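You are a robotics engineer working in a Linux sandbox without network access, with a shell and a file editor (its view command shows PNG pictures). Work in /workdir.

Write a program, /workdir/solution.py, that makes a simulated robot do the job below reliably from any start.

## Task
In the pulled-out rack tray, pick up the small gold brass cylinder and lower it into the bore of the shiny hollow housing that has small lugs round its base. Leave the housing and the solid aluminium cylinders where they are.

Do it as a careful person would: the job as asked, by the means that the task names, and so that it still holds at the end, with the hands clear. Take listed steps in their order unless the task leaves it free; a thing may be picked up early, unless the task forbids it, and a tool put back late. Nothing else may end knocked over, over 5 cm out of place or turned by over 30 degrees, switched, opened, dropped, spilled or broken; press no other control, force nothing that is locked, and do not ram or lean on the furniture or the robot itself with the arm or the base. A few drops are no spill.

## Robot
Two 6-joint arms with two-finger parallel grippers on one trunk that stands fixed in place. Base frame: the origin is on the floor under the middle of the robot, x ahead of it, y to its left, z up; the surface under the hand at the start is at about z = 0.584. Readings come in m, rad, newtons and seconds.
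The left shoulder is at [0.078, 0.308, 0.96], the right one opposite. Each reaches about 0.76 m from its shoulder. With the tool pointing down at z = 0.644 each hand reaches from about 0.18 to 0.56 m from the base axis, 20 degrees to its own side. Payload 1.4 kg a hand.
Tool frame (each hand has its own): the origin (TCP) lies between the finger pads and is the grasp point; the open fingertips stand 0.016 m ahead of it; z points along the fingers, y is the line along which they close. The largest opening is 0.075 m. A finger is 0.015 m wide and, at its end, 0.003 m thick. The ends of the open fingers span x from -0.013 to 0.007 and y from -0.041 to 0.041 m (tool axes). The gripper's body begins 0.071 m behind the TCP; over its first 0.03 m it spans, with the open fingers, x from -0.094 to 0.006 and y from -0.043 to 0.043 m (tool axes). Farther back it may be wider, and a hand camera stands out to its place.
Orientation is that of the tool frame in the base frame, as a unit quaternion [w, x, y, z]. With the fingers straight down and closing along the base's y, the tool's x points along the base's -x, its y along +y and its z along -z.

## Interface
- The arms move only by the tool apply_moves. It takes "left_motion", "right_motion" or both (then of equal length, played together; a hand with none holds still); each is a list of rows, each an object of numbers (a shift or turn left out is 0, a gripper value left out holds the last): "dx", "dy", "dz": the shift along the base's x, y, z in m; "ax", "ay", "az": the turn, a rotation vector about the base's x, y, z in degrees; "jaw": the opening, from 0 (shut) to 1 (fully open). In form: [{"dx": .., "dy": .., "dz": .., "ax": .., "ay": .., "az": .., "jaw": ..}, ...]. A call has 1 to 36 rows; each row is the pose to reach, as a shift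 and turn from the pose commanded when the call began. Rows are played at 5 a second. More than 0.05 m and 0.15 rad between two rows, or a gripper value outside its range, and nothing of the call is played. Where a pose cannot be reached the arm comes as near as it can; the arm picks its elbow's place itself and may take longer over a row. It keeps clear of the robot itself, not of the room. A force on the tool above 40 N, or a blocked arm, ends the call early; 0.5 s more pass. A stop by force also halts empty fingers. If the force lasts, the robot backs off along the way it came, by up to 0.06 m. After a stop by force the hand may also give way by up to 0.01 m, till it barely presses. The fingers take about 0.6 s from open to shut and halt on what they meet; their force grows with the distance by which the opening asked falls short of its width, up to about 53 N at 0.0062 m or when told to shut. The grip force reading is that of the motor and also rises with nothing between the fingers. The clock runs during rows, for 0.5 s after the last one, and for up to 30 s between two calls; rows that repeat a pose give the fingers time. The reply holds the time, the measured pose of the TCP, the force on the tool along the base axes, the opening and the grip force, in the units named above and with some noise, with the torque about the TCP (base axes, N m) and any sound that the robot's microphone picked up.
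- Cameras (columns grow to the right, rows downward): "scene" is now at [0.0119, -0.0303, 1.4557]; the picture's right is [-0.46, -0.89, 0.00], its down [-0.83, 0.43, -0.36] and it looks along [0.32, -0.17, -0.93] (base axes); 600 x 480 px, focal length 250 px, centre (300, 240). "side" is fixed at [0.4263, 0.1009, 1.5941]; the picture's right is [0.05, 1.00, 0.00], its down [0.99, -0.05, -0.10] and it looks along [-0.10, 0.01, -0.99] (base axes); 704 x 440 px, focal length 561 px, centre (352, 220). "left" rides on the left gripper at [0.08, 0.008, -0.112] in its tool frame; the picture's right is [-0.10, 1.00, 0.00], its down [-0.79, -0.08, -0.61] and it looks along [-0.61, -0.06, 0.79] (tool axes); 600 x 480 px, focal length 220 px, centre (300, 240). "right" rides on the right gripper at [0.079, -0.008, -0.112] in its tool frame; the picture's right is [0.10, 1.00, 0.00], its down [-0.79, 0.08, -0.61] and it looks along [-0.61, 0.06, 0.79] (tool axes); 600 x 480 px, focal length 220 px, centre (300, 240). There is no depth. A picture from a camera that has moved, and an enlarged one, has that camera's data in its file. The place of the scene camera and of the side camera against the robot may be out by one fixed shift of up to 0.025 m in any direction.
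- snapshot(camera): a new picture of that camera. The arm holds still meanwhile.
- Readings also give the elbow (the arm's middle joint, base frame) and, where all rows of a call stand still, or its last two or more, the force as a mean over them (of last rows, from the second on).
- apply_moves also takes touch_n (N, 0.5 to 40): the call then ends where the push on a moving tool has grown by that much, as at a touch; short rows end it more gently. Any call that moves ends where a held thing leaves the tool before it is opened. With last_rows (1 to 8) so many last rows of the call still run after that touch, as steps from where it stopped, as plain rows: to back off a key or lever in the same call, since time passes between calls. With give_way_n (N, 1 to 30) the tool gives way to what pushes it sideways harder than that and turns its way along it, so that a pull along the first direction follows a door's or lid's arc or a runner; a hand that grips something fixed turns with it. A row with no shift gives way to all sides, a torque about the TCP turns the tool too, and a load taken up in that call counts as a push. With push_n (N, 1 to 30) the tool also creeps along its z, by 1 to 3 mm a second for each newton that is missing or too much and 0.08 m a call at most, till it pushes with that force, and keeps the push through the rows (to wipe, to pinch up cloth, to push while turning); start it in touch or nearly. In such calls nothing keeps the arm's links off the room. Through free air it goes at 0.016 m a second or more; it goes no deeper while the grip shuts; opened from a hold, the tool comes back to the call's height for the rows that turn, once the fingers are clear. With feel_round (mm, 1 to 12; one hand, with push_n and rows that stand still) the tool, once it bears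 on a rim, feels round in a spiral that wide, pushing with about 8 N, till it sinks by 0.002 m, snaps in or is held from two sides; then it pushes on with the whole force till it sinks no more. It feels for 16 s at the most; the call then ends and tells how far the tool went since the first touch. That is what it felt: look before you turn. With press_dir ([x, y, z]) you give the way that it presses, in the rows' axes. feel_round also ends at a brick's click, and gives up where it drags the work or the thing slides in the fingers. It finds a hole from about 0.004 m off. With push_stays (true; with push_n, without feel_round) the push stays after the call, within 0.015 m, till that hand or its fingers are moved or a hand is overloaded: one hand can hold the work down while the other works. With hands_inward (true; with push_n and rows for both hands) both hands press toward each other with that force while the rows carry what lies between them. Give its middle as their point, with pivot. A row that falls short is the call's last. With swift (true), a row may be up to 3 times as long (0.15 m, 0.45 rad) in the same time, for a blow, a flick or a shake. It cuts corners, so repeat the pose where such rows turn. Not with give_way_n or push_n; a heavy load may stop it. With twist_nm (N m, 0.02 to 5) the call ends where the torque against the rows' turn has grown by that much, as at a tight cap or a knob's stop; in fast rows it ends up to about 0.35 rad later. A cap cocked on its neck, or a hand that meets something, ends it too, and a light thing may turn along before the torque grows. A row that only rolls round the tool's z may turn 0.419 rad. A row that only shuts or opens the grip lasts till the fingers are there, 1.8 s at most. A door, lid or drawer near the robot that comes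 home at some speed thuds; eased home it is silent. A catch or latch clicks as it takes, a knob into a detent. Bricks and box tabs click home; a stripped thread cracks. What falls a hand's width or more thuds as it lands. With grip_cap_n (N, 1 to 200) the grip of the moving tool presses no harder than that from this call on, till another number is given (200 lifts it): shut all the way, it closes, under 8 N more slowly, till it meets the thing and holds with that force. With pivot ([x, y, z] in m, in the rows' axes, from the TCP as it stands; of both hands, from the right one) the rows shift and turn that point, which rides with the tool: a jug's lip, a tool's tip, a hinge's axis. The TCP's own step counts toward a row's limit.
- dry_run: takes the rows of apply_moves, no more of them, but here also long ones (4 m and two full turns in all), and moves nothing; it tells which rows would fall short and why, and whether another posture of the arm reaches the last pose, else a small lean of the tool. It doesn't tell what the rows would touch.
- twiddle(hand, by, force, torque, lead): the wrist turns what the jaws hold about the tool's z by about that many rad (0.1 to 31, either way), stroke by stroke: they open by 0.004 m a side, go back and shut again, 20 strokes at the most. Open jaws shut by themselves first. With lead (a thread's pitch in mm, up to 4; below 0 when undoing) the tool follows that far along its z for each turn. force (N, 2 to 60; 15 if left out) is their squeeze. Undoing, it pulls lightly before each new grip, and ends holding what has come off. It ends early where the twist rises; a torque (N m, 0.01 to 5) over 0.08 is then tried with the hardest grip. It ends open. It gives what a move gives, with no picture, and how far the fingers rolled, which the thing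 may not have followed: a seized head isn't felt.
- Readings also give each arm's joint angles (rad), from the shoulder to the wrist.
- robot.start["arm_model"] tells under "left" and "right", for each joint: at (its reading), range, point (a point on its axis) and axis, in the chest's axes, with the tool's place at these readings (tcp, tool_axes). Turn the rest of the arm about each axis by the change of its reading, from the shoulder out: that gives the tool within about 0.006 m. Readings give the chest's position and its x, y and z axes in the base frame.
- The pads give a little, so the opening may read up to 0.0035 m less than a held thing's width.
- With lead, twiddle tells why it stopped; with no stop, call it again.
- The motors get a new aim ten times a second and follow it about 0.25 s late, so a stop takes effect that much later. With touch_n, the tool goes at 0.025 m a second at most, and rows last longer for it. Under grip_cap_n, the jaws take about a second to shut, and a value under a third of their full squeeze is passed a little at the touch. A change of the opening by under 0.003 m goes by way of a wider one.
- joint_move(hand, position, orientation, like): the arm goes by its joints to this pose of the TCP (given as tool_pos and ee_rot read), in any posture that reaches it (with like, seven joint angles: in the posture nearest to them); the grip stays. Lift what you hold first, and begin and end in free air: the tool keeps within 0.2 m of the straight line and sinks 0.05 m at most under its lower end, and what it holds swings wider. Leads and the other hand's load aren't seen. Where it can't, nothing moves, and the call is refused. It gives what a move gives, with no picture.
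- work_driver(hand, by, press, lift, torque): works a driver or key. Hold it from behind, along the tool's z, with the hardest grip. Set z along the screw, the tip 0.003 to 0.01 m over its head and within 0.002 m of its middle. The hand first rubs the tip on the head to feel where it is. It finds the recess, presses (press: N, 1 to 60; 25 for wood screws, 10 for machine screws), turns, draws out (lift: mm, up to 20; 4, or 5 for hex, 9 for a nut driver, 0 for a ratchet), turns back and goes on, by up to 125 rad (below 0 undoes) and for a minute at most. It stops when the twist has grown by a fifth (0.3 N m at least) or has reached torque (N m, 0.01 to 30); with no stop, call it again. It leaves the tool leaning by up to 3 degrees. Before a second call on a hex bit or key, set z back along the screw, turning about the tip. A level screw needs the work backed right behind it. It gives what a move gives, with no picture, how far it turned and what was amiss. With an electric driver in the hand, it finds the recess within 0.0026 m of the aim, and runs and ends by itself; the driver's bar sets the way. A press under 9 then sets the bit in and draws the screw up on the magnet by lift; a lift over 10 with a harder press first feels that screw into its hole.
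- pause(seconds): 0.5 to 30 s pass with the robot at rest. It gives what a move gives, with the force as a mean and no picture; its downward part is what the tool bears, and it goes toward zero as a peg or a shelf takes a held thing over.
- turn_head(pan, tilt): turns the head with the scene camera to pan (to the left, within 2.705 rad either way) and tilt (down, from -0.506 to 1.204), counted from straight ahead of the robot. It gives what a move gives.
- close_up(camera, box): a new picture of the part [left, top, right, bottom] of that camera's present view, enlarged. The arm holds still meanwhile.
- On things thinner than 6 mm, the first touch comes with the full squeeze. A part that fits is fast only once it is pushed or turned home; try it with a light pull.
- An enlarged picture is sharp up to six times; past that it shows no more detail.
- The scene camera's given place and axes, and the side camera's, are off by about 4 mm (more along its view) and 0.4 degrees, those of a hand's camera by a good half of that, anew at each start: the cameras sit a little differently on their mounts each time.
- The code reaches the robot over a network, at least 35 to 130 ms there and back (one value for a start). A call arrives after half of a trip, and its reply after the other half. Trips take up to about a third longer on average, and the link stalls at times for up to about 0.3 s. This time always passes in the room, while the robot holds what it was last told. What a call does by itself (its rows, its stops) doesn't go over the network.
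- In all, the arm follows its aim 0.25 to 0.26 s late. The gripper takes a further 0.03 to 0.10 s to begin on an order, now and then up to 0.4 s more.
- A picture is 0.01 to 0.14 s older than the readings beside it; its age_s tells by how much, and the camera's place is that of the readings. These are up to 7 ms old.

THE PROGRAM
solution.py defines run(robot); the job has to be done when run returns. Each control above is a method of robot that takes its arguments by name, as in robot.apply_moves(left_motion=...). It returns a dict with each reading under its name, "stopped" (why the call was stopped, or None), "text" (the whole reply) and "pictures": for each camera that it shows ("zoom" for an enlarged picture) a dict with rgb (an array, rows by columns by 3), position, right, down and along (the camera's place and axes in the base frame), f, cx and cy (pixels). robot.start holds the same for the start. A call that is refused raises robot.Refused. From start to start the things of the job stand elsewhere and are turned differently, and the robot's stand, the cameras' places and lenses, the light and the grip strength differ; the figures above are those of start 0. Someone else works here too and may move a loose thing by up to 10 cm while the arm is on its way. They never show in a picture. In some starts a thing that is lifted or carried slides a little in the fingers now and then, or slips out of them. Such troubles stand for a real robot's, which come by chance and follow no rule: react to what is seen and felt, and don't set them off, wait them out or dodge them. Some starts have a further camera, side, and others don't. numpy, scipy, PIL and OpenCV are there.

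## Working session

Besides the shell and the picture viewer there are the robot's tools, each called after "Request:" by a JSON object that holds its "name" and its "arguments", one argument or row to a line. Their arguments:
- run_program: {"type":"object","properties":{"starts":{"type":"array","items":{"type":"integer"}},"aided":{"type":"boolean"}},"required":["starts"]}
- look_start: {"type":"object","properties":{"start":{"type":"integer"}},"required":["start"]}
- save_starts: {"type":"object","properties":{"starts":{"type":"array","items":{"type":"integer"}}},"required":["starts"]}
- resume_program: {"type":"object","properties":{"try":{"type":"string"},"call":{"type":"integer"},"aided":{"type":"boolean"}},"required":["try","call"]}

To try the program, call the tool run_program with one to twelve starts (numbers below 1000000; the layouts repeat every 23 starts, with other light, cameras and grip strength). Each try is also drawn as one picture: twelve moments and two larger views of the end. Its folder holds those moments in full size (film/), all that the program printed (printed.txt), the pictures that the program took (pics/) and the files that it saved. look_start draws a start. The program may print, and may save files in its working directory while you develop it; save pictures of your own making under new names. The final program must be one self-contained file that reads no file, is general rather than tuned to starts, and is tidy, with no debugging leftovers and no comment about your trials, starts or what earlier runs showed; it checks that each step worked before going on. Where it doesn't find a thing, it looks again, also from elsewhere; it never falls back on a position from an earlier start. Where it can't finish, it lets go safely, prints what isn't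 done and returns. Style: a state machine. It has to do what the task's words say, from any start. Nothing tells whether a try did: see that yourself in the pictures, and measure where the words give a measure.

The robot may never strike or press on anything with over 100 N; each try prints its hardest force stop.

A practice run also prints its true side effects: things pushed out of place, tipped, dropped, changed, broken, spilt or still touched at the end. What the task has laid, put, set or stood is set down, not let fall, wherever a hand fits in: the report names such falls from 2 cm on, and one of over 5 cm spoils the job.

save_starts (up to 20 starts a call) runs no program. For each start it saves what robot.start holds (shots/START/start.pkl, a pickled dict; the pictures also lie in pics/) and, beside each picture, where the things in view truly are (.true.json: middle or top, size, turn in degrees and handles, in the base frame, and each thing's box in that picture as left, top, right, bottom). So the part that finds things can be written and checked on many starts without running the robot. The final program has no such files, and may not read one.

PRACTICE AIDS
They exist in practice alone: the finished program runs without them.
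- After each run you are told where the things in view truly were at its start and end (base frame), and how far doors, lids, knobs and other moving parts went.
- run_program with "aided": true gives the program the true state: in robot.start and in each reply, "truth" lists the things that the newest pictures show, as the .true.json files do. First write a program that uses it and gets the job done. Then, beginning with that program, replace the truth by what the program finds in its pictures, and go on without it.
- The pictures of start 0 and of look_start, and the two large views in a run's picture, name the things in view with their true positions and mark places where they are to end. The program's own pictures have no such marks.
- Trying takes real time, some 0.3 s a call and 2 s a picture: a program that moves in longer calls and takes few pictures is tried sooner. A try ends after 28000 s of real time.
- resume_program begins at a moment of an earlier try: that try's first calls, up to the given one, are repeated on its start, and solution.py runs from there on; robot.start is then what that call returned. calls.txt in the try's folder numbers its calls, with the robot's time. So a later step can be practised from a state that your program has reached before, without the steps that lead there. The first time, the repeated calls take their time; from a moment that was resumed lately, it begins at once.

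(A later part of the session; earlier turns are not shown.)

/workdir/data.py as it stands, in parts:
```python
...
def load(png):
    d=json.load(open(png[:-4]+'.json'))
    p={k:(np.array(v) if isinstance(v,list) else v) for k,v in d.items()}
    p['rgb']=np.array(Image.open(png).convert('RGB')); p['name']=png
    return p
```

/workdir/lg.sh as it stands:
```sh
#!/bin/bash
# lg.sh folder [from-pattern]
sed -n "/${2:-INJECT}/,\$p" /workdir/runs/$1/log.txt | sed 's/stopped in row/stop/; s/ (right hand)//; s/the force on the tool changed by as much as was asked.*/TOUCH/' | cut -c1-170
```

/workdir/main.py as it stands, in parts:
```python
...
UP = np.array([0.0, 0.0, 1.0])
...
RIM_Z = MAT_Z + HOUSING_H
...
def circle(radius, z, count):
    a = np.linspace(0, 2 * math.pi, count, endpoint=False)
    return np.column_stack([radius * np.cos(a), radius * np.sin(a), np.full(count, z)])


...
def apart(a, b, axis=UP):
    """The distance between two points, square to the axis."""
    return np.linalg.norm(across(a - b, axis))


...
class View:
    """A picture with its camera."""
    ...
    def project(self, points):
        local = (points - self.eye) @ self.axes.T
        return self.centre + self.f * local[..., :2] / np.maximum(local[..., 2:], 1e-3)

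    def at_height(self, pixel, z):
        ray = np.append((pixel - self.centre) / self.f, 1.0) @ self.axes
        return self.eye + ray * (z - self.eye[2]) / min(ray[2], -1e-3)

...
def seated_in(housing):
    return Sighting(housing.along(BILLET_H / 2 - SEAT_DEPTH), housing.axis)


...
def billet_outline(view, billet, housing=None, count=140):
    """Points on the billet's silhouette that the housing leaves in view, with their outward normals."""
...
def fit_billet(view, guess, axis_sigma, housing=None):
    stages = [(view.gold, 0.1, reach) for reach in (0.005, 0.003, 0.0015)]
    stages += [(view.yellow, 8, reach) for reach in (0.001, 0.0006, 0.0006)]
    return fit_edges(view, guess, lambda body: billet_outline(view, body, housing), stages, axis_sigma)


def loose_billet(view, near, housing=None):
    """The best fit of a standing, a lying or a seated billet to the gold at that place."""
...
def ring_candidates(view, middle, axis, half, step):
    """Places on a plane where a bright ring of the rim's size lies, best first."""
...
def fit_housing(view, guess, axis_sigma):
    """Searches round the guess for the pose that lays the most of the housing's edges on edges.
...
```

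```bash
cd /workdir && ./lg.sh 044_start213 '^grip' | head -130
```

```text
grip (call 56) 
  #57r t32.8 d[0.0, 0.0, 0.0] a[0.0, 0.0, 0.0]  -> [533.6, -120.4, 641.7] w0.0395 F[-6.6, -2.7, 2.7] 
lift (call 57) 
  #58r t34.9 d[21.5, 8.1, 45.2] a[1.5, -4.0, 0.0]  -> [532.6, -121.8, 650.9] w0.0395 F[5.3, 1.8, -8.5] 
  #59r t36.7 d[1.0, 1.5, 70.6] a[0.4, -0.1, 0.1]  -> [536.0, -119.9, 717.5] w0.0395 F[-5.3, -2.3, -6.7] 
    truth [([0.544, -0.121, 0.686], 1, 78.0), ([0.435, -0.083, 0.612], 0, -44.0)]
    follow_billet right p[542.9, -120.1, 689.5] ax[0.9, 1.0, 57.3] sup 0.84
    foot-rim [112.6, -34.2, 20.9] angle 1.1 held [-1.0, -2.3, 28.8] [-20.9, 0.1, -97.8]
carry (call 61) 
  #64r t39.1 d[-115.3, 32.4, -6.4] a[0.7, -0.2, 9.7]  -> [425.2, -88.9, 725.1] w0.0395 F[4.7, 3.0, -7.8] 
align (call 64) 
    truth [([0.434, -0.088, 0.694], 1, 87.0), ([0.435, -0.083, 0.612], 0, -44.0)]
    follow_housing right p[433.4, -82.9, 644.3] ax[-0.5, -0.1, 57.3] sup 0.68
    follow_billet right p[431.6, -87.7, 697.5] ax[-0.7, -0.8, 57.3] sup 0.83
    foot-rim [-1.2, -4.3, 25.7] angle 0.7 held [-0.2, -2.3, 28.3] [-19.2, -0.0, -98.1]
  #68r t41.7 d[1.3, 4.5, -13.3] a[0.0, -0.0, 0.0]  -> [429.3, -83.6, 723.6] w0.0395 F[-3.2, -1.3, -3.7] 
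  #69r t42.9 d[-3.0, -1.0, -12.5] a[-0.7, 1.3, -0.3]  -> [424.3, -85.2, 710.0] w0.0395 F[-4.4, -3.4, -3.8] 
    truth [([0.433, -0.085, 0.679], 1, 87.0), ([0.435, -0.083, 0.612], 0, -44.0)]
    follow_housing right p[432.9, -82.5, 643.6] ax[-0.7, -0.1, 57.3] sup 0.67
    follow_billet right p[430.7, -83.8, 682.2] ax[-0.3, -0.7, 57.3] sup 0.84
    foot-rim [-1.9, -0.9, 11.1] angle 0.7 held [-0.4, -2.2, 28.4] [-19.5, -0.1, -98.1]
insert (call 72) 
  #73r t46.2 d[0.0, 0.0, -26.0] a[0.0, 0.0, 0.0] T -> [420.2, -87.7, 681.1] w0.0395 F[0.4, -0.1, -2.8] stop 7: TOUCH
    truth [([0.429, -0.086, 0.65], 1, 87.0), ([0.435, -0.083, 0.612], 0, -44.0)]
    follow_housing right p[432.5, -83.1, 643.5] ax[-1.0, -0.2, 57.3] sup 0.59
    follow_billet right p[426.6, -86.5, 653.2] ax[0.4, -0.4, 57.3] sup 0.79
    foot-rim [-6.4, -3.3, -17.7] angle 1.4 held [-0.7, -2.3, 28.5] [-19.6, -0.3, -98.1]
  #78r t49.2 d[6.7, 3.4, 5.8] a[0.0, -0.1, -0.0]  -> [419.7, -87.6, 683.2] w0.0395 F[-4.3, -2.2, -2.9] 
    truth [([0.428, -0.087, 0.652], 2, 87.0), ([0.435, -0.083, 0.612], 0, -44.0)]
    follow_housing right None
    follow_billet right p[425.6, -86.9, 655.1] ax[1.4, 0.2, 57.3] sup 0.79
    foot-rim [-7.8, -3.9, -15.7] angle 2.4 held [-0.5, -2.5, 28.6] [-19.7, -0.2, -98.0]
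  #82r t51.9 d[5.8, 3.7, -1.5] a[0.4, -2.4, -0.1]  -> [429.1, -82.9, 683.3] w0.0395 F[-0.5, -0.2, -3.9] 
    truth [([0.438, -0.083, 0.652], 1, 87.0), ([0.435, -0.083, 0.612], 0, -44.0)]
    follow_housing right p[432.4, -82.7, 643.6] ax[-0.8, 0.2, 57.3] sup 0.64
    follow_billet right p[435.7, -81.9, 655.6] ax[-1.1, -0.2, 57.3] sup 0.84
    foot-rim [3.6, 1.0, -15.5] angle 0.5 held [-0.1, -2.2, 28.4] [-19.9, 0.1, -98.0]
  #86r t55.0 d[0.0, 0.0, -48.5] a[0.0, 0.0, 0.0] T -> [420.8, -87.7, 658.4] w0.0395 F[0.4, -0.1, -3.3] stop 7: TOUCH
    truth [([0.43, -0.088, 0.628], 1, 87.0), ([0.435, -0.083, 0.612], 0, -44.0)]
    follow_housing right p[431.9, -82.4, 643.2] ax[0.1, -0.1, 57.3] sup 0.54
    follow_billet right p[427.1, -86.7, 630.4] ax[1.1, 0.9, 57.3] sup 0.86
    foot-rim [-5.3, -4.8, -40.3] angle 1.4 held [-0.5, -2.1, 28.7] [-21.4, -0.0, -97.7]
release (call 89) 
  #90r t57.4 d[0.0, 0.0, 0.0] a[0.0, 0.0, 0.0]  -> [421.1, -87.2, 659.7] w0.0432 F[-0.1, -0.4, -1.3] 
  #91r t59.4 d[0.0, 0.0, 30.0] a[0.0, 0.0, 0.0]  -> [422.9, -86.4, 687.2] w0.0432 F[1.8, 1.0, -2.9] 
  #92r t61.0 d[0.0, 0.0, 0.0] a[0.0, 0.0, 0.0]  -> [422.8, -86.2, 687.3] w0.0745 F[2.4, 1.1, -3.1] 
  #93r t62.4 d[0.0, 0.0, 34.0] a[0.0, 0.0, 0.0]  -> [423.9, -85.7, 721.6] w0.0745 F[3.1, 1.5, -2.0] 
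verify (call 93) 
    truth [([0.429, -0.087, 0.624], 0, 87.0), ([0.435, -0.083, 0.612], 0, -44.0)]
    follow_housing right p[432.4, -83.3, 643.6] ax[-0.4, 0.3, 57.3] sup 0.69
    follow_billet right p[427.0, -86.9, 637.2] ax[0.5, 1.0, 57.3] sup 0.65
survey (call 96) 
  #97r t65.1 d[0.0, 0.0, 0.0] a[0.0, 0.0, 0.0]  -> [423.8, -85.6, 721.7] w0.0745 F[2.3, 1.0, -1.5] 
  #99r t67.8 d[-25.7, -85.1, 194.3] a[-4.7, 10.5, -8.8]  -> [396.9, -168.9, 917.2] w0.0745 F[-4.7, -2.2, -2.9] 
    truth [([0.429, -0.087, 0.624], 0, 87.0), ([0.435, -0.083, 0.612], 0, -44.0)]
    find_housing right p[428.6, -87.1, 643.2] ax[-0.0, -0.3, 57.3] sup 0.77
    find_billet right p[422.6, -91.0, 627.3] ax[0.2, -0.1, 57.3] sup 0.99
plan (call 103) 
  #132r t73.2 d[0.0, 0.0, 0.0] a[0.0, 0.0, 0.0]  -> [397.7, -168.9, 917.7] w0.0633 F[3.3, 1.1, -0.2] 
  #134r t75.9 d[22.3, 76.4, -205.9] a[2.0, -3.8, 9.1]  -> [421.2, -95.8, 719.6] w0.0633 F[-6.5, -3.8, 2.8] 
  #135r t76.8 d[-1.2, 3.3, -7.8] a[-0.6, 0.6, 0.6]  -> [420.1, -92.2, 711.1] w0.0633 F[1.0, 1.2, 0.0] 
approach (call 135) Grasp(heading=29.963081942525125, lean=4, by_ends=False)
    truth [([0.429, -0.087, 0.624], 0, 87.0), ([0.435, -0.083, 0.612], 0, -44.0)]
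    follow_housing right p[431.5, -82.9, 643.8] ax[-0.1, 0.2, 57.3] sup 0.69
    find_billet right p[426.5, -86.7, 626.2] ax[-0.2, -0.0, 57.3] sup 1.00
  #139r t79.6 d[3.6, 4.2, -27.5] a[-0.1, 0.1, -0.2]  -> [424.1, -87.0, 684.4] w0.0633 F[-6.8, -5.1, 3.1] 
    truth [([0.429, -0.087, 0.624], 0, 87.0), ([0.435, -0.083, 0.612], 0, -44.0)]
    follow_housing right p[431.3, -82.4, 643.4] ax[-0.3, -0.0, 57.3] sup 0.68
    find_billet right p[426.6, -86.3, 632.4] ax[-14.7, -8.4, 54.7] sup 0.66
  #143r t83.0 d[-3.8, -2.9, -23.2] a[0.1, 0.0, -0.3] T -> [422.8, -87.5, 663.0] w0.0633 F[-0.4, 0.3, 2.4] 
  #144r t83.8 d[-2.5, -2.4, -1.8] a[-0.1, 0.1, -0.3] T -> [420.3, -89.6, 659.8] w0.0633 F[1.1, 0.3, 0.2] 
    truth [([0.429, -0.087, 0.624], 0, 87.0), ([0.435, -0.083, 0.612], 0, -44.0)]
    follow_housing right p[431.4, -82.9, 643.5] ax[0.0, 0.3, 57.3] sup 0.64
    find_billet right p[425.9, -86.6, 632.0] ax[2.2, 1.7, 57.2] sup 0.70
  #148r t86.5 d[3.4, 2.0, 1.5] a[-0.3, -0.0, -0.1] T -> [421.7, -89.5, 661.4] w0.0633 F[-7.0, -4.3, 4.4] 
  #149r t87.2 d[2.0, 1.9, -0.1] a[-0.3, -0.3, 0.2] T -> [424.4, -87.0, 662.1] w0.0633 F[-3.6, -3.0, 1.7] 
    truth [([0.429, -0.087, 0.624], 0, 87.0), ([0.435, -0.083, 0.612], 0, -44.0)]
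    follow_housing right p[430.9, -82.2, 643.4] ax[0.1, 0.5, 57.3] sup 0.65
    find_billet right p[425.6, -85.8, 632.8] ax[1.3, 1.1, 57.3] sup 0.65
grip (call 152) 
  #153r t90.9 d[0.0, 0.0, 0.0] a[0.0, 0.0, 0.0]  -> [424.6, -86.2, 661.8] w0.0395 F[-4.0, -2.0, 2.1] 
lift (call 153) 
  #154r t92.7 d[16.4, 9.6, 34.5] a[1.8, -3.1, -0.0]  -> [425.9, -86.7, 668.6] w0.0395 F[1.7, 1.5, -9.0] 
  #155r t94.3 d[-1.4, 0.5, 53.1] a[-0.1, 0.3, 0.0]  -> [427.7, -85.1, 721.3] w0.0395 F[3.6, 2.8, -7.5] 
    truth [([0.432, -0.087, 0.682], 0, 87.0), ([0.435, -0.083, 0.612], 0, -44.0)]
    follow_billet right p[430.1, -86.6, 686.1] ax[-0.1, 0.3, 57.3] sup 0.90
    foot-rim [-0.7, -4.2, 15.1] angle 0.3 held [1.5, -2.3, 35.2] [-8.0, -0.2, -99.7]
carry (call 157) 
  #160r t95.7 d[0.6, 1.4, 6.6] a[0.1, 0.6, 0.4]  -> [426.4, -85.7, 728.4] w0.0395 F[4.3, 1.0, -8.1] 
align (call 160) 
    truth [([0.43, -0.088, 0.688], 1, 87.0), ([0.435, -0.083, 0.612], 0, -44.0)]
    follow_housing right p[432.2, -82.9, 645.4] ax[-0.6, -0.4, 57.3] sup 0.71
    follow_billet right p[428.2, -87.2, 692.5] ax[0.8, 0.7, 57.3] sup 0.88
    foot-rim [-4.2, -4.5, 19.8] angle 1.8 held [1.3, -1.9, 35.9] [-7.7, -0.4, -99.7]
  #164r t97.9 d[2.8, 3.4, -7.3] a[1.1, -1.4, 0.0]  -> [432.8, -80.0, 725.0] w0.0395 F[4.8, 2.0, -7.1] 
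  #165r t98.9 d[-3.9, -2.6, -4.9] a[-0.1, 0.6, -0.0]  -> [428.8, -82.0, 721.3] w0.0395 F[4.3, 2.9, -7.4] 
    truth [([0.434, -0.083, 0.682], 1, 87.0), ([0.435, -0.083, 0.612], 0, -44.0)]
    follow_housing right p[432.7, -83.0, 644.9] ax[-0.8, -0.4, 57.3] sup 0.71
    follow_billet right p[431.5, -83.1, 686.1] ax[-0.7, -0.4, 57.3] sup 0.86
    foot-rim [-0.7, 0.2, 13.7] angle 0.1 held [1.4, -2.2, 35.2] [-7.6, -0.2, -99.7]
insert (call 168) 
  #169r t102.1 d[0.0, 0.0, -26.0] a[0.0, 0.0, 0.0] T -> [432.0, -80.2, 705.3] w0.0395 F[-1.4, -0.7, -3.4] 
    truth [([0.438, -0.081, 0.667], 2, 87.0), ([0.435, -0.083, 0.612], 0, -44.0)]
    follow_housing right p[432.6, -83.4, 644.2] ax[-0.8, -0.4, 57.3] sup 0.69
    follow_billet right p[435.3, -80.8, 670.1] ax[-1.6, -0.9, 57.3] sup 0.84
    foot-rim [3.4, 3.0, -1.6] angle 1.0 held [1.3, -2.1, 35.3] [-7.7, -0.2, -99.7]
  #173r t104.5 d[-3.6, -3.1, -2.5] a[-0.0, 0.0, -0.0]  -> [426.7, -84.1, 699.4] w0.0395 F[1.4, 0.1, -5.2] 
    truth [([0.431, -0.085, 0.66], 1, 87.0), ([0.435, -0.083, 0.612], 0, -44.0)]
    follow_housing right p[432.8, -83.4, 644.1] ax[-0.8, -0.4, 57.3] sup 0.68
    follow_billet right p[429.4, -84.7, 663.8] ax[-1.2, -0.6, 57.3] sup 0.88
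    foot-rim [-2.9, -1.0, -7.8] angle 0.5 held [1.6, -1.8, 35.7] [-8.0, -0.0, -99.7]
  #177r t106.6 d[3.0, 1.1, -1.7] a[0.0, -0.0, -0.0]  -> [427.6, -83.5, 698.5] w0.0395 F[-4.6, -2.5, -4.1] 
    truth [([0.433, -0.084, 0.66], 2, 87.0), ([0.435, -0.083, 0.612], 0, -44.0)]
    follow_housing right p[432.9, -83.6, 644.5] ax[-0.6, -0.2, 57.3] sup 0.68
    follow_billet right p[431.0, -84.0, 663.3] ax[-1.2, -0.7, 57.3] sup 0.91
    foot-rim [-1.4, -0.1, -8.7] angle 0.8 held [0.9, -2.1, 35.3] [-8.0, -0.1, -99.7]
  #181r t110.7 d[0.0, 0.0, -55.3] a[0.0, 0.0, 0.0] T -> [426.4, -83.5, 662.4] w0.0395 F[0.2, 0.3, -0.3] stop 11: TOUCH
    truth [([0.432, -0.084, 0.624], 1, 87.0), ([0.435, -0.083, 0.612], 0, -44.0)]
    follow_housing right p[432.1, -83.4, 643.6] ax[-0.1, 0.2, 57.3] sup 0.58
    follow_billet right p[429.5, -84.4, 627.1] ax[-1.0, -0.5, 57.3] sup 0.90
    foot-rim [-2.2, -0.6, -44.0] angle 1.2 held [1.2, -2.2, 35.4] [-7.9, -0.3, -99.7]
release (call 184) 
  #185r t114.0 d[0.0, 0.0, 0.0] a[0.0, 0.0, 0.0]  -> [426.4, -83.5, 662.4] w0.0435 F[-0.4, -0.5, 0.0] 
  #186r t115.9 d[0.0, 0.0, 30.0] a[0.0, 0.0, 0.0]  -> [425.2, -85.1, 685.0] w0.0435 F[4.2, 3.0, -3.0] 
  #187r t117.5 d[0.0, 0.0, 0.0] a[0.0, 0.0, 0.0]  -> [424.9, -84.5, 685.5] w0.0752 F[3.1, 2.2, -1.8] 
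  #188r t118.9 d[0.0, 0.0, 36.3] a[0.0, 0.0, 0.0]  -> [426.0, -84.2, 721.8] w0.0752 F[2.8, 1.4, -1.5] 
verify (call 188) 
    truth [([0.433, -0.084, 0.623], 0, 87.0), ([0.435, -0.083, 0.612], 0, -44.0)]
    follow_housing right p[432.2, -83.3, 644.0] ax[-0.5, 0.1, 57.3] sup 0.70
    follow_billet right p[430.3, -84.4, 626.9] ax[-0.5, -0.1, 57.3] sup 0.99
```

```bash
cd /workdir && ./lg.sh 044_start209 '^grip' | head -90
```

```text
grip (call 20) 
  #21r t20.4 d[0.0, 0.0, 0.0] a[0.0, 0.0, 0.0]  -> [430.8, -20.9, 644.0] w0.0396 F[-0.9, 0.7, 2.2] 
lift (call 21) 
  #22r t22.4 d[16.8, 12.7, 39.6] a[2.4, -3.1, -0.0]  -> [428.2, -22.7, 652.6] w0.0396 F[3.7, 2.2, -7.7] 
  #23r t24.2 d[2.7, 1.9, 69.0] a[0.2, -0.5, 0.0]  -> [447.4, -9.7, 743.5] w0.0001 F[-2.4, -2.7, -0.7] 
survey (call 23) 
  #24r t26.4 d[0.0, 0.0, 0.0] a[0.0, 0.0, 0.0]  -> [447.9, -9.6, 743.9] w0.0752 F[-0.8, -1.0, -0.2] 
  #26r t29.3 d[-49.8, -161.1, 172.1] a[-9.7, 13.2, -16.1]  -> [397.8, -168.0, 915.0] w0.0752 F[-1.0, 0.1, -0.9] 
    truth [([0.44, -0.028, 0.611], 0, 55.0), ([0.311, -0.079, 0.612], 0, -40.0)]
    find_housing right p[303.5, -82.2, 648.0] ax[2.3, -0.5, 57.3] sup 0.77
    find_billet right p[432.6, -37.5, 615.9] ax[2.2, -0.1, 57.3] sup 0.97
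plan (call 30) 
  #33r t33.6 d[0.0, 0.0, 0.0] a[0.0, 0.0, 0.0]  -> [398.1, -167.9, 915.2] w0.0639 F[0.1, 1.2, -2.0] 
  #35r t36.5 d[30.1, 127.5, -204.0] a[5.6, -11.2, 13.9]  -> [428.9, -43.9, 719.5] w0.0639 F[-3.7, -3.0, 2.3] 
  #36r t37.5 d[-0.7, 3.5, -8.3] a[-0.5, 0.4, 0.6]  -> [431.0, -38.9, 710.6] w0.0639 F[-4.5, -3.0, 2.1] 
approach (call 36) Grasp(heading=35.16598837278597, lean=12, by_ends=False)
    truth [([0.44, -0.028, 0.611], 0, 55.0), ([0.311, -0.079, 0.612], 0, -40.0)]
    find_billet right p[433.9, -32.0, 614.3] ax[2.4, -0.1, 57.2] sup 0.96
  #39r t39.5 d[2.2, 3.3, -38.8] a[1.5, 1.5, -0.1]  -> [429.9, -36.2, 672.4] w0.0639 F[-4.8, -3.1, 2.3] 
  #40r t40.6 d[3.3, 0.6, -0.6] a[0.6, 0.0, -0.5]  -> [433.5, -33.8, 671.4] w0.0639 F[-3.6, -1.7, 2.4] 
    truth [([0.44, -0.028, 0.611], 0, 55.0), ([0.311, -0.079, 0.612], 0, -40.0)]
    find_billet right p[436.3, -33.5, 614.4] ax[2.3, -0.4, 57.3] sup 0.95
  #43r t42.9 d[0.4, -3.4, -28.3] a[0.0, 0.1, -0.2] T -> [434.2, -36.8, 642.7] w0.0639 F[-4.2, -2.1, 2.3] 
    truth [([0.44, -0.028, 0.611], 0, 55.0), ([0.311, -0.079, 0.612], 0, -40.0)]
    find_billet right p[437.6, -32.9, 614.2] ax[2.4, -0.4, 57.2] sup 0.95
grip (call 45) 
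  #46r t45.0 d[0.0, 0.0, 0.0] a[0.0, 0.0, 0.0]  -> [434.7, -35.4, 643.2] w0.0392 F[-2.1, 0.0, 2.4] 
lift (call 46) 
  #47r t47.0 d[17.0, 12.0, 38.9] a[2.2, -3.2, 0.0]  -> [433.9, -36.7, 653.0] w0.0392 F[3.6, 2.4, -7.9] 
  #48r t48.8 d[0.8, 1.4, 68.4] a[0.1, -0.2, 0.1]  -> [439.0, -33.0, 720.8] w0.0392 F[3.3, 3.1, -8.1] 
    truth [([0.444, -0.027, 0.689], 0, 55.0), ([0.311, -0.079, 0.612], 0, -40.0)]
    follow_billet right p[442.2, -30.8, 691.8] ax[2.3, -0.8, 57.2] sup 0.86
    foot-rim [137.5, 51.7, 24.3] angle 2.5 held [2.5, -1.1, 29.1] [-24.0, 0.2, -97.1]
carry (call 50) 
  #53r t51.8 d[-145.4, -55.0, -13.2] a[-2.7, -0.1, 6.8]  -> [295.1, -89.8, 720.7] w0.0392 F[3.2, 1.6, -7.7] 
align (call 53) 
    truth [([0.301, -0.083, 0.689], 2, 62.0), ([0.311, -0.079, 0.612], 0, -40.0)]
    follow_housing right p[305.6, -85.3, 643.9] ax[2.2, -0.5, 57.3] sup 0.69
    follow_billet right p[298.3, -88.5, 692.0] ax[2.1, 2.3, 57.2] sup 0.77
    foot-rim [-9.1, -4.2, 20.4] angle 2.8 held [2.4, -1.4, 28.7] [-24.6, 1.0, -96.9]
  #57r t54.4 d[9.6, 1.6, -7.8] a[2.8, 0.0, -0.0]  -> [307.9, -84.2, 720.4] w0.0392 F[-1.9, -0.6, -2.7] 
  #58r t55.5 d[-3.8, -4.3, -8.6] a[-0.5, 1.4, 0.4]  -> [302.9, -89.4, 711.6] w0.0392 F[-2.0, -0.8, -3.4] 
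    truth [([0.308, -0.081, 0.681], 0, 62.0), ([0.311, -0.079, 0.612], 0, -40.0)]
    follow_housing right p[306.4, -85.7, 643.1] ax[2.4, -0.5, 57.2] sup 0.69
    follow_billet right p[306.2, -86.5, 682.7] ax[2.8, -0.1, 57.2] sup 0.76
    foot-rim [-2.1, -0.7, 12.1] angle 0.6 held [2.1, -1.3, 29.1] [-25.3, 0.9, -96.8]
insert (call 61) 
  #62r t59.0 d[0.0, 0.0, -26.0] a[0.0, 0.0, 0.0] T -> [301.5, -91.2, 685.2] w0.0392 F[-2.5, -1.7, -2.9] 
    truth [([0.307, -0.083, 0.655], 0, 62.0), ([0.311, -0.079, 0.612], 0, -40.0)]
    follow_housing right p[307.2, -85.3, 642.9] ax[2.3, -0.5, 57.3] sup 0.64
    follow_billet right p[304.4, -88.3, 656.6] ax[2.9, -0.2, 57.2] sup 0.76
    foot-rim [-3.6, -3.0, -14.0] angle 0.6 held [2.1, -1.1, 28.8] [-24.8, 0.7, -96.9]
  #66r t61.5 d[3.7, 3.1, -1.6] a[0.0, -0.0, -0.0]  -> [306.4, -87.5, 684.0] w0.0392 F[-2.7, -1.4, -3.2] 
    truth [([0.312, -0.079, 0.653], 1, 62.0), ([0.311, -0.079, 0.612], 0, -40.0)]
    follow_housing right p[307.5, -84.9, 642.9] ax[2.3, -0.6, 57.3] sup 0.66
    follow_billet right p[309.8, -84.4, 655.0] ax[2.8, -0.3, 57.2] sup 0.82
    foot-rim [1.5, 0.5, -15.3] angle 0.6 held [2.0, -1.2, 29.3] [-25.5, 0.6, -96.7]
  #70r t65.5 d[0.0, 0.0, -48.7] a[0.0, 0.0, 0.0] T -> [304.9, -89.3, 654.7] w0.0392 F[-0.3, 0.8, -0.5] stop 11: TOUCH
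    truth [([0.311, -0.081, 0.624], 0, 62.0), ([0.311, -0.079, 0.612], 0, -40.0)]
    follow_housing right p[307.8, -85.2, 643.0] ax[2.8, -0.1, 57.2] sup 0.58
    follow_billet right p[307.8, -86.6, 625.7] ax[4.0, 1.0, 57.2] sup 0.78
    foot-rim [0.2, -2.0, -44.7] angle 1.7 held [2.2, -1.1, 29.1] [-27.2, 0.8, -96.2]
release (call 73) 
  #74r t68.0 d[0.0, 0.0, 0.0] a[0.0, 0.0, 0.0]  -> [306.0, -86.6, 655.2] w0.0437 F[-0.8, -0.5, -0.6] 
  #75r t70.0 d[0.0, 0.0, 30.0] a[0.0, 0.0, 0.0]  -> [304.5, -88.1, 681.7] w0.0437 F[2.7, 2.5, -4.4] 
  #76r t71.6 d[0.0, 0.0, 0.0] a[0.0, 0.0, 0.0]  -> [303.7, -89.4, 681.4] w0.0747 F[1.1, 1.5, -3.0] 
  #77r t73.0 d[0.0, 0.0, 39.8] a[0.0, 0.0, 0.0]  -> [305.1, -88.8, 721.7] w0.0747 F[1.5, 1.1, -2.9] 
verify (call 77) 
    truth [([0.31, -0.082, 0.624], 0, 66.0), ([0.31, -0.08, 0.612], 0, -36.0)]
    follow_housing right p[304.9, -86.5, 642.7] ax[2.2, -0.3, 57.3] sup 0.69
    follow_billet right p[304.9, -87.7, 625.4] ax[2.2, -0.6, 57.3] sup 0.96
withdraw (call 80) 
  #82r t77.3 d[93.0, -81.9, 194.3] a[-8.6, 9.1, -20.7]  -> [396.3, -170.6, 919.8] w0.0747 F[-5.8, -2.0, -1.9] 
Done: the brass cylinder stands in the housing's bore.
```

```bash
cd /workdir && ls runs/044_start213/pics | sed -n 1,200p | tr '\n' ' '; echo; sed -n 88,100p runs/044_start213/calls.txt | cut -c1-200; cat t15.py | head -40; cat data.py | head -40
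```

```text
000_left.json 000_left.png 000_right.json 000_right.png 000_scene.json 000_scene.png 000_side.json 000_side.png 005_right.json 005_right.png 006_zoom.json 006_zoom.png 007_zoom.json 007_zoom.png 034_right.json 034_right.png 035_zoom.json 035_zoom.png 036_zoom.json 036_zoom.png 040_right.json 040_right.png 041_zoom.json 041_zoom.png 049_right.json 049_right.png 050_zoom.json 050_zoom.png 051_zoom.json 051_zoom.png 054_right.json 054_right.png 055_zoom.json 055_zoom.png 056_zoom.json 056_zoom.png 059_right.json 059_right.png 060_zoom.json 060_zoom.png 061_zoom.json 061_zoom.png 066_right.json 066_right.png 067_zoom.json 067_zoom.png 071_right.json 071_right.png 072_zoom.json 072_zoom.png 073_zoom.json 073_zoom.png 077_right.json 077_right.png 078_zoom.json 078_zoom.png 079_zoom.json 079_zoom.png 081_right.json 081_right.png 082_zoom.json 082_zoom.png 083_zoom.json 083_zoom.png 084_zoom.json 084_zoom.png 087_right.json 087_right.png 088_zoom.json 088_zoom.png 089_zoom.json 089_zoom.png 091_right.json 091_right.png 092_zoom.json 092_zoom.png 093_zoom.json 093_zoom.png 096_right.json 096_right.png 097_zoom.json 097_zoom.png 098_zoom.json 098_zoom.png 104_right.json 104_right.png 105_zoom.json 105_zoom.png 106_zoom.json 106_zoom.png 111_right.json 111_right.png 112_zoom.json 112_zoom.png 113_zoom.json 113_zoom.png 148_right.json 148_right.png 149_zoom.json 149_zoom.png 150_zoom.json 150_zoom.png 153_right.json 153_right.png 154_zoom.json 154_zoom.png 155_zoom.json 155_zoom.png 158_right.json 158_right.png 159_zoom.json 159_zoom.png 160_zoom.json 160_zoom.png 164_right.json 164_right.png 165_zoom.json 165_zoom.png 166_zoom.json 166_zoom.png 171_right.json 171_right.png 172_zoom.json 172_zoom.png 176_right.json 176_right.png 177_zoom.json 177_zoom.png 179_zoom.json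 179_zoom.png 182_right.json 182_right.png 183_zoom.json 183_zoom.png 184_zoom.json 184_zoom.png 187_right.json 187_right.png 188_zoom.json 188_zoom.png 189_zoom.json 189_zoom.png 191_right.json 191_right.png 192_zoom.json 192_zoom.png 193_zoom.json 193_zoom.png 195_right.json 195_right.png 196_zoom.json 196_zoom.png 197_zoom.json 197_zoom.png 200_right.json 200_right.png 201_zoom.json 201_zoom.png 202_zoom.json 202_zoom.png 208_right.json 208_right.png 209_zoom.json 209_zoom.png 210_zoom.json 210_zoom.png 
88 55.4 s close_up
89 55.9 s close_up
90 57.4 s apply_moves
91 59.4 s apply_moves
92 61.0 s apply_moves
93 62.4 s apply_moves
94 62.5 s snapshot
95 62.8 s close_up
96 63.5 s close_up
97 65.1 s apply_moves
98 65.2 s dry_run
99 67.8 s apply_moves
100 67.8 s snapshot
import pickle,glob,numpy as np,cv2,itertools
from main import *
MAT_HALF=np.array([0.51,0.25])
def grid(middle, half, step, frame=np.eye(3)):
    ticks = np.arange(-round(half/step), round(half/step)+1)*step
    return middle + ticks[:, None, None] * frame[:, 0] + ticks[None, :, None] * frame[:, 1]
cells=grid(np.array([0.5,0,MAT_Z]),1.0,0.01); offs=grid(np.zeros(3),0.62,0.01)
def mat_votes(view, lo, dark, rough, far, black):
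    red, green, blue = cv2.split(np.log(cv2.GaussianBlur(view.rgb,(0,0),1.5) + 20))
    hue = red - green; hue = hue - np.percentile(hue, 35)
    k=np.ones((7,7)); ro = cv2.dilate(green,k) - cv2.erode(green,k)
    reddish = (hue > lo) & (hue < 0.25) & (green < np.log(dark)) & (ro < rough) & (green > np.log(black))
    px=view.project(cells); ok=view.shows(px)&(view.depth(cells)>0.05)
    v=ok*(sample(reddish.astype(np.float32),px)-0.4)
    if view.camera != 'scene': v=np.where(px[...,1] < 0.42*view.size[1], v, far*np.maximum(v,0))
    return v
Y=list(range(-60,61,3))
K=[np.interp(np.max(np.abs(offs@turn_about(UP,y)[:,:2])-MAT_HALF,axis=2),[-0.01,0.01,0.04,0.05],[1,-1,-1,0]).astype(np.float32) for y in Y]
S={n:[View(c,s['pictures'][c]) for c in ('left','right','scene')] for n in sorted(int(p.split('/')[1]) for p in glob.glob('shots/*/start.pkl')) for s in [pickle.load(open(f'shots/{n}/start.pkl','rb'))]}

par=(0.05,110,0.35,1,1); out=[]
for n,vs in S.items():
    votes=sum(mat_votes(v,*par) for v in vs).astype(np.float32)
    sc=[cv2.filter2D(votes,-1,k,borderType=cv2.BORDER_CONSTANT)*1e-4 for k in K]; m=np.array([s.max() for s in sc])
    t=45 if n%23==14 else 0; near=np.abs(np.array(Y)-t)<25
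    im=cv2.cvtColor(cv2.resize((100+70*votes).clip(0,255).astype(np.uint8),None,fx=2,fy=2),cv2.COLOR_GRAY2BGR)
    for sel,col in ((near,(0,255,0)),(~near,(0,0,255))):
        i=np.argmax(np.where(sel,m,-9)); mid=cells[np.unravel_index(np.argmax(sc[i]),sc[i].shape)]
        c=mid+np.array([[.51,.25,0],[.51,-.25,0],[-.51,-.25,0],[-.51,.25,0]])@turn_about(UP,Y[i]).T
        cv2.polylines(im,[((c-cells[0,0])[:,1::-1]*200).astype(np.int32)],True,col)
    im=np.ascontiguousarray(im[::-1,::-1]); mg=1-m[~near].max()/m[near].max()
    cv2.putText(im,'%d %.2f'%(n,mg),(5,20),0,0.6,(255,255,255),2)
    out.append((mg,np.vstack([im,cv2.resize(vs[2].rgb[...,::-1].astype(np.uint8),(402,322))])))
out.sort(key=lambda o:o[0])
cv2.imwrite('v/m.png',np.hstack([o[1] for o in out[:4]]))
import glob, json, os, pickle, numpy as np
from PIL import Image
def load(png):
    d=json.load(open(png[:-4]+'.json'))
    p={k:(np.array(v) if isinstance(v,list) else v) for k,v in d.items()}
    p['rgb']=np.array(Image.open(png).convert('RGB')); p['name']=png
    return p
```

```bash
cd /workdir && cat > t17.py <<'E'
import glob, sys, numpy as np
from main import *
from data import load
cases=[('runs/044_start213', ['104_right','105_zoom','106_zoom']),('runs/044_start213', ['153_right','154_zoom','155_zoom']),('runs/044_start213', ['158_right','159_zoom','160_zoom']),('runs/044_start213', ['164_right','165_zoom','166_zoom'])]
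for d in sorted(glob.glob('runs/03[4568]_*')+glob.glob('runs/04*')):
    ps=sorted(p.split('/')[-1][:-4] for p in glob.glob(d+'/pics/*.png'))
    if 'zoom' in ps[-1] and 'zoom' in ps[-2] and 'zoom' not in ps[-3]: cases.append((d,ps[-3:]))
for d,ps in cases:
    wide,zh,zb=[View('right',load(f'{d}/pics/{p}.png')) for p in ps]
    mid=zh.at_height(zh.centre*0+zh.size/2, RIM_Z)
    rings=ring_candidates(zh,mid,UP,0.03,0.001)
    if not rings: print(d,'no ring'); continue
    h=fit_housing(zh,rings[0],3)
    a=fit_billet(zb,seated_in(h),3,h)
    r=loose_billet(wide,seated_in(h).point,h)
    b=fit_billet(zb,r,6,h) if r else None
    c=loose_billet(zb,seated_in(h).point,h)
    f=lambda s: 'None' if s is None else '%.2f dz %5.1f off %4.1f'%(s.support,1e3*(s.point-seated_in(h).point)@h.axis,1e3*apart(s.point,h.point,h.axis))
    print(d[5:],'h %.2f'%h.support,'|',f(a),'|',f(b),'|',f(c))
E
python3 t17.py
```

```text
044_start213 h 0.69 | 0.65 dz  10.5 off  6.7 | 0.64 dz   8.8 off  6.7 | 0.74 dz   4.4 off  6.2
044_start213 h 0.68 | 0.47 dz   7.1 off  6.6 | 0.65 dz   6.0 off  5.0 | 0.66 dz   5.5 off  6.3
044_start213 h 0.64 | 0.67 dz   4.9 off  6.4 | 0.70 dz   4.9 off  6.6 | 0.68 dz   4.9 off  6.5
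044_start213 h 0.64 | 0.64 dz   5.8 off  6.3 | 0.73 dz  15.7 off 12.6 | 0.66 dz   5.8 off  6.4
034_start80 h 0.70 | 0.93 dz  -0.9 off  1.9 | 0.91 dz  -0.9 off  2.0 | 0.92 dz  -0.9 off  1.9
034_start92 h 0.70 | 1.00 dz  -0.4 off  1.9 | 1.00 dz  -0.4 off  1.9 | 1.00 dz  -0.4 off  1.9
034_start93 h 0.75 | 0.88 dz  -1.0 off  5.1 | 0.44 dz  18.5 off  4.4 | 0.88 dz  -1.0 off  4.9
034_start94 h 0.72 | 0.90 dz  -0.8 off  1.4 | 0.95 dz  -1.5 off  2.7 | 0.90 dz  -0.9 off  1.3
034_start95 h 0.57 | 0.54 dz   8.7 off  7.2 | 0.96 dz  -1.4 off  6.0 | 0.61 dz   9.2 off  8.5
034_start96 h 0.71 | 0.90 dz  -0.3 off  1.3 | 0.90 dz  -0.3 off  1.3 | 0.90 dz  -0.3 off  1.3
034_start97 h 0.73 | 0.86 dz  -0.7 off  2.0 | 0.86 dz  -0.7 off  2.1 | 0.85 dz  -0.7 off  2.0
034_start98 h 0.66 | 0.99 dz  -0.9 off  1.1 | 1.00 dz  -0.9 off  1.1 | 0.99 dz  -0.9 off  1.1
035_start100 h 0.72 | 0.96 dz  -1.0 off  1.8 | 0.96 dz  -1.0 off  1.8 | 0.96 dz  -1.0 off  1.8
035_start101 h 0.74 | 1.00 dz  -0.7 off  0.7 | 1.00 dz  -0.6 off  0.7 | 1.00 dz  -0.7 off  0.7
035_start103 h 0.68 | 1.00 dz  -0.7 off  0.8 | 1.00 dz  -0.7 off  0.9 | 1.00 dz  -0.7 off  0.9
035_start115 h 0.70 | 0.91 dz  -0.8 off  2.4 | 0.90 dz  -0.8 off  2.5 | 0.89 dz  -0.8 off  2.4
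035_start4 h 0.73 | 0.93 dz  -0.3 off  1.3 | 0.93 dz  -0.3 off  1.3 | 0.93 dz  -0.3 off  1.3
035_start99 h 0.71 | 0.97 dz  -0.4 off  4.3 | 0.97 dz  -0.3 off  4.3 | 0.97 dz  -0.4 off  4.3
036_start116 h 0.76 | 0.97 dz  -1.0 off  2.1 | 0.97 dz  -1.0 off  2.1 | 0.97 dz  -1.0 off  2.1
036_start117 h 0.69 | 0.90 dz  -1.0 off  1.1 | 0.91 dz  -1.0 off  1.1 | 0.91 dz  -1.0 off  1.1
036_start118 h 0.71 | 0.80 dz  -0.2 off  4.4 | 1.00 dz  -1.3 off  4.1 | 1.00 dz  -1.4 off  4.3
036_start119 h 0.68 | 0.99 dz  -1.2 off  3.3 | 0.99 dz  -1.3 off  3.3 | 1.00 dz  -1.3 off  3.3
036_start120 h 0.77 | 0.98 dz  -1.1 off  4.0 | 0.98 dz  -1.1 off  4.1 | 0.98 dz  -1.1 off  4.1
036_start121 h 0.65 | 0.85 dz  -0.4 off  6.4 | 0.85 dz  -0.3 off  6.5 | 0.85 dz  -0.4 off  6.5
036_start122 h 0.69 | 0.89 dz  -1.1 off  6.2 | 0.89 dz  -1.1 off  6.2 | 0.89 dz  -1.1 off  6.2
036_start123 h 0.75 | 0.90 dz  -0.7 off  2.3 | 0.90 dz  -0.7 off  2.3 | 0.89 dz  -0.7 off  2.3
036_start124 h 0.75 | 0.96 dz  -0.2 off  2.0 | 0.96 dz  -0.2 off  2.0 | 0.96 dz  -0.2 off  2.0
036_start125 h 0.70 | 0.97 dz  -1.1 off  1.4 | 0.97 dz  -1.1 off  1.4 | 0.97 dz  -1.1 off  1.4
036_start126 h 0.67 | 0.67 dz   3.2 off  0.7 | 0.66 dz   3.3 off  0.7 | 0.65 dz   3.2 off  0.7
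036_start138 h 0.70 | 0.98 dz  -0.1 off  2.4 | 0.99 dz  -0.2 off  2.4 | 0.98 dz  -0.1 off  2.4
038_start12 h 0.69 | 0.96 dz  -0.8 off  3.2 | 0.97 dz  -0.9 off  3.1 | 0.97 dz  -0.8 off  3.2
038_start13 h 0.74 | 0.93 dz  -0.4 off  2.2 | 0.93 dz  -0.4 off  2.0 | 0.93 dz  -0.4 off  2.1
038_start15 h 0.71 | 0.94 dz  -0.5 off  3.0 | 0.93 dz  -0.4 off  3.0 | 0.93 dz  -0.4 off  3.0
038_start16 h 0.66 | 1.00 dz  -1.0 off  1.6 | 1.00 dz  -1.0 off  1.6 | 1.00 dz  -1.0 off  1.6
038_start17 h 0.67 | 0.99 dz  -0.4 off  2.1 | 0.98 dz  -0.3 off  2.1 | 0.99 dz  -0.3 off  2.1
038_start18 h 0.75 | 0.94 dz  -0.5 off  3.0 | 0.94 dz  -0.5 off  2.9 | 0.94 dz  -0.5 off  3.0
038_start19 h 0.68 | 0.99 dz  -1.0 off  1.0 | 0.99 dz  -1.0 off  1.0 | 0.99 dz  -1.0 off  1.0
038_start20 h 0.70 | 0.93 dz  -1.1 off  0.7 | 0.94 dz  -1.0 off  0.7 | 0.94 dz  -1.1 off  0.7
038_start21 h 0.67 | 1.00 dz  -1.3 off  5.8 | 1.00 dz  -1.2 off  5.8 | 1.00 dz  -1.2 off  5.8
038_start22 h 0.68 | 0.93 dz  -1.0 off  3.4 | 0.93 dz  -1.0 off  3.4 | 0.94 dz  -1.0 off  3.4
042_start14 h 0.73 | 1.00 dz  -1.4 off  0.6 | 1.00 dz  -1.4 off  0.6 | 1.00 dz  -1.4 off  0.6
042_start37 h 0.69 | 1.00 dz  -1.3 off  2.5 | 1.00 dz  -1.3 off  2.5 | 1.00 dz  -1.3 off  2.5
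042_start60 h 0.72 | 0.96 dz  -1.3 off  0.6 | 0.97 dz  -1.3 off  0.5 | 0.96 dz  -1.3 off  0.6
042_start83 h 0.70 | 1.00 dz  -0.9 off  0.9 | 1.00 dz  -0.9 off  0.9 | 1.00 dz  -0.9 off  0.9
043_start106 h 0.71 | 0.98 dz  -1.0 off  1.2 | 0.97 dz  -1.0 off  1.2 | 0.97 dz  -1.0 off  1.2
043_start129 h 0.71 | 0.97 dz  -1.2 off  0.3 | 0.96 dz  -1.2 off  0.4 | 0.96 dz  -1.2 off  0.3
043_start152 h 0.71 | 0.96 dz  -0.9 off  1.9 | 0.96 dz  -0.8 off  1.8 | 0.96 dz  -0.8 off  1.9
043_start175 h 0.73 | 1.00 dz  -1.2 off  0.7 | 1.00 dz  -1.2 off  0.7 | 1.00 dz  -1.2 off  0.7
043_start198 h 0.73 | 0.94 dz  -1.1 off  1.1 | 0.94 dz  -1.1 off  1.2 | 0.94 dz  -1.1 off  1.1
043_start221 h 0.73 | 1.00 dz  -1.0 off  0.9 | 1.00 dz  -1.0 off  0.9 | 1.00 dz  -1.0 off  0.9
043_start244 h 0.72 | 0.91 dz  -1.3 off  0.6 | 0.91 dz  -1.3 off  0.7 | 0.91 dz  -1.3 off  0.7
043_start267 h 0.71 | 0.93 dz  -0.9 off  1.1 | 0.92 dz  -0.9 off  1.0 | 0.93 dz  -0.9 off  1.0
043_start290 h 0.72 | 0.98 dz  -1.2 off  0.3 | 0.98 dz  -1.2 off  0.3 | 0.98 dz  -1.2 off  0.3
043_start313 h 0.71 | 0.96 dz  -0.8 off  1.2 | 0.97 dz  -0.8 off  1.2 | 0.97 dz  -0.8 off  1.2
043_start336 h 0.72 | 0.96 dz  -1.1 off  1.6 | 0.96 dz  -1.1 off  1.6 | 0.96 dz  -1.1 off  1.6
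043_start359 h 0.73 | 0.95 dz  -1.3 off  1.7 | 0.96 dz  -1.2 off  1.7 | 0.96 dz  -1.3 off  1.7
044_start207 h 0.73 | 0.95 dz  -0.8 off  0.8 | 0.96 dz  -0.8 off  0.8 | 0.96 dz  -0.8 off  0.8
044_start208 h 0.72 | 0.89 dz  -1.0 off  3.4 | 0.89 dz  -1.0 off  3.4 | 0.89 dz  -1.0 off  3.4
044_start209 h 0.69 | 0.96 dz  -0.9 off  1.4 | 0.96 dz  -0.9 off  1.4 | 0.96 dz  -0.9 off  1.4
044_start210 h 0.71 | 0.95 dz  -0.9 off  1.1 | 0.95 dz  -0.9 off  1.1 | 0.95 dz  -0.9 off  1.1
044_start211 h 0.70 | 1.00 dz  -0.5 off  1.6 | 1.00 dz  -0.5 off  1.6 | 1.00 dz  -0.5 off  1.6
044_start212 h 0.73 | 0.86 dz  -0.8 off  3.0 | 0.86 dz  -0.8 off  3.0 | 0.86 dz  -0.8 off  3.0
044_start213 h 0.70 | 0.99 dz  -0.5 off  2.3 | 0.99 dz  -0.5 off  2.3 | 0.99 dz  -0.5 off  2.3
044_start214 h 0.70 | 0.90 dz  -0.8 off  1.7 | 0.91 dz  -0.8 off  1.7 | 0.91 dz  -0.8 off  1.7
044_start215 h 0.74 | 0.94 dz  -0.8 off  1.9 | 0.93 dz  -0.7 off  2.0 | 0.94 dz  -0.8 off  1.9
044_start216 h 0.76 | 1.00 dz  -0.4 off  1.7 | 1.00 dz  -0.4 off  1.7 | 1.00 dz  -0.4 off  1.7
044_start217 h 0.69 | 0.95 dz  -0.7 off  1.8 | 0.95 dz  -0.7 off  1.8 | 0.95 dz  -0.7 off  1.8
044_start218 h 0.68 | 0.65 dz   2.3 off  0.5 | 0.97 dz  -1.3 off  2.1 | 0.94 dz  -1.3 off  1.7
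```

```bash
cd /workdir && cat > t18.py <<'E'
import glob, sys, numpy as np, cv2
from main import *
from data import load
cases=[('runs/044_start213', ['104_right','105_zoom','106_zoom'])]
for d in ('runs/036_start126','runs/044_start218','runs/034_start95'):
    ps=sorted(p.split('/')[-1][:-4] for p in glob.glob(d+'/pics/*.png')); cases.append((d,ps[-3:]))
out=[]
for d,ps in cases:
    P=[load(f'{d}/pics/{p}.png') for p in ps]
    wide,zh,zb=[View('right',p) for p in P]
    mid=zh.at_height(zh.size/2, RIM_Z)
    h=fit_housing(zh,ring_candidates(zh,mid,UP,0.03,0.001)[0],3)
    a=fit_billet(zb,seated_in(h),3,h)
    im=np.ascontiguousarray(P[2]['rgb'][...,::-1])
    for u in zb.project(billet_outline(zb,a,h)[0]): cv2.circle(im,tuple(int(x) for x in u),1,(0,0,255),-1)
    g=cv2.cvtColor((zb.gold*500).clip(0,255).astype(np.uint8),cv2.COLOR_GRAY2BGR)
    out.append(np.vstack([cv2.resize(im,(450,360)),cv2.resize(g,(450,360))]))
cv2.imwrite('v/m.png',np.hstack(out))
E
python3 t18.py
```

```text
(no output)
```

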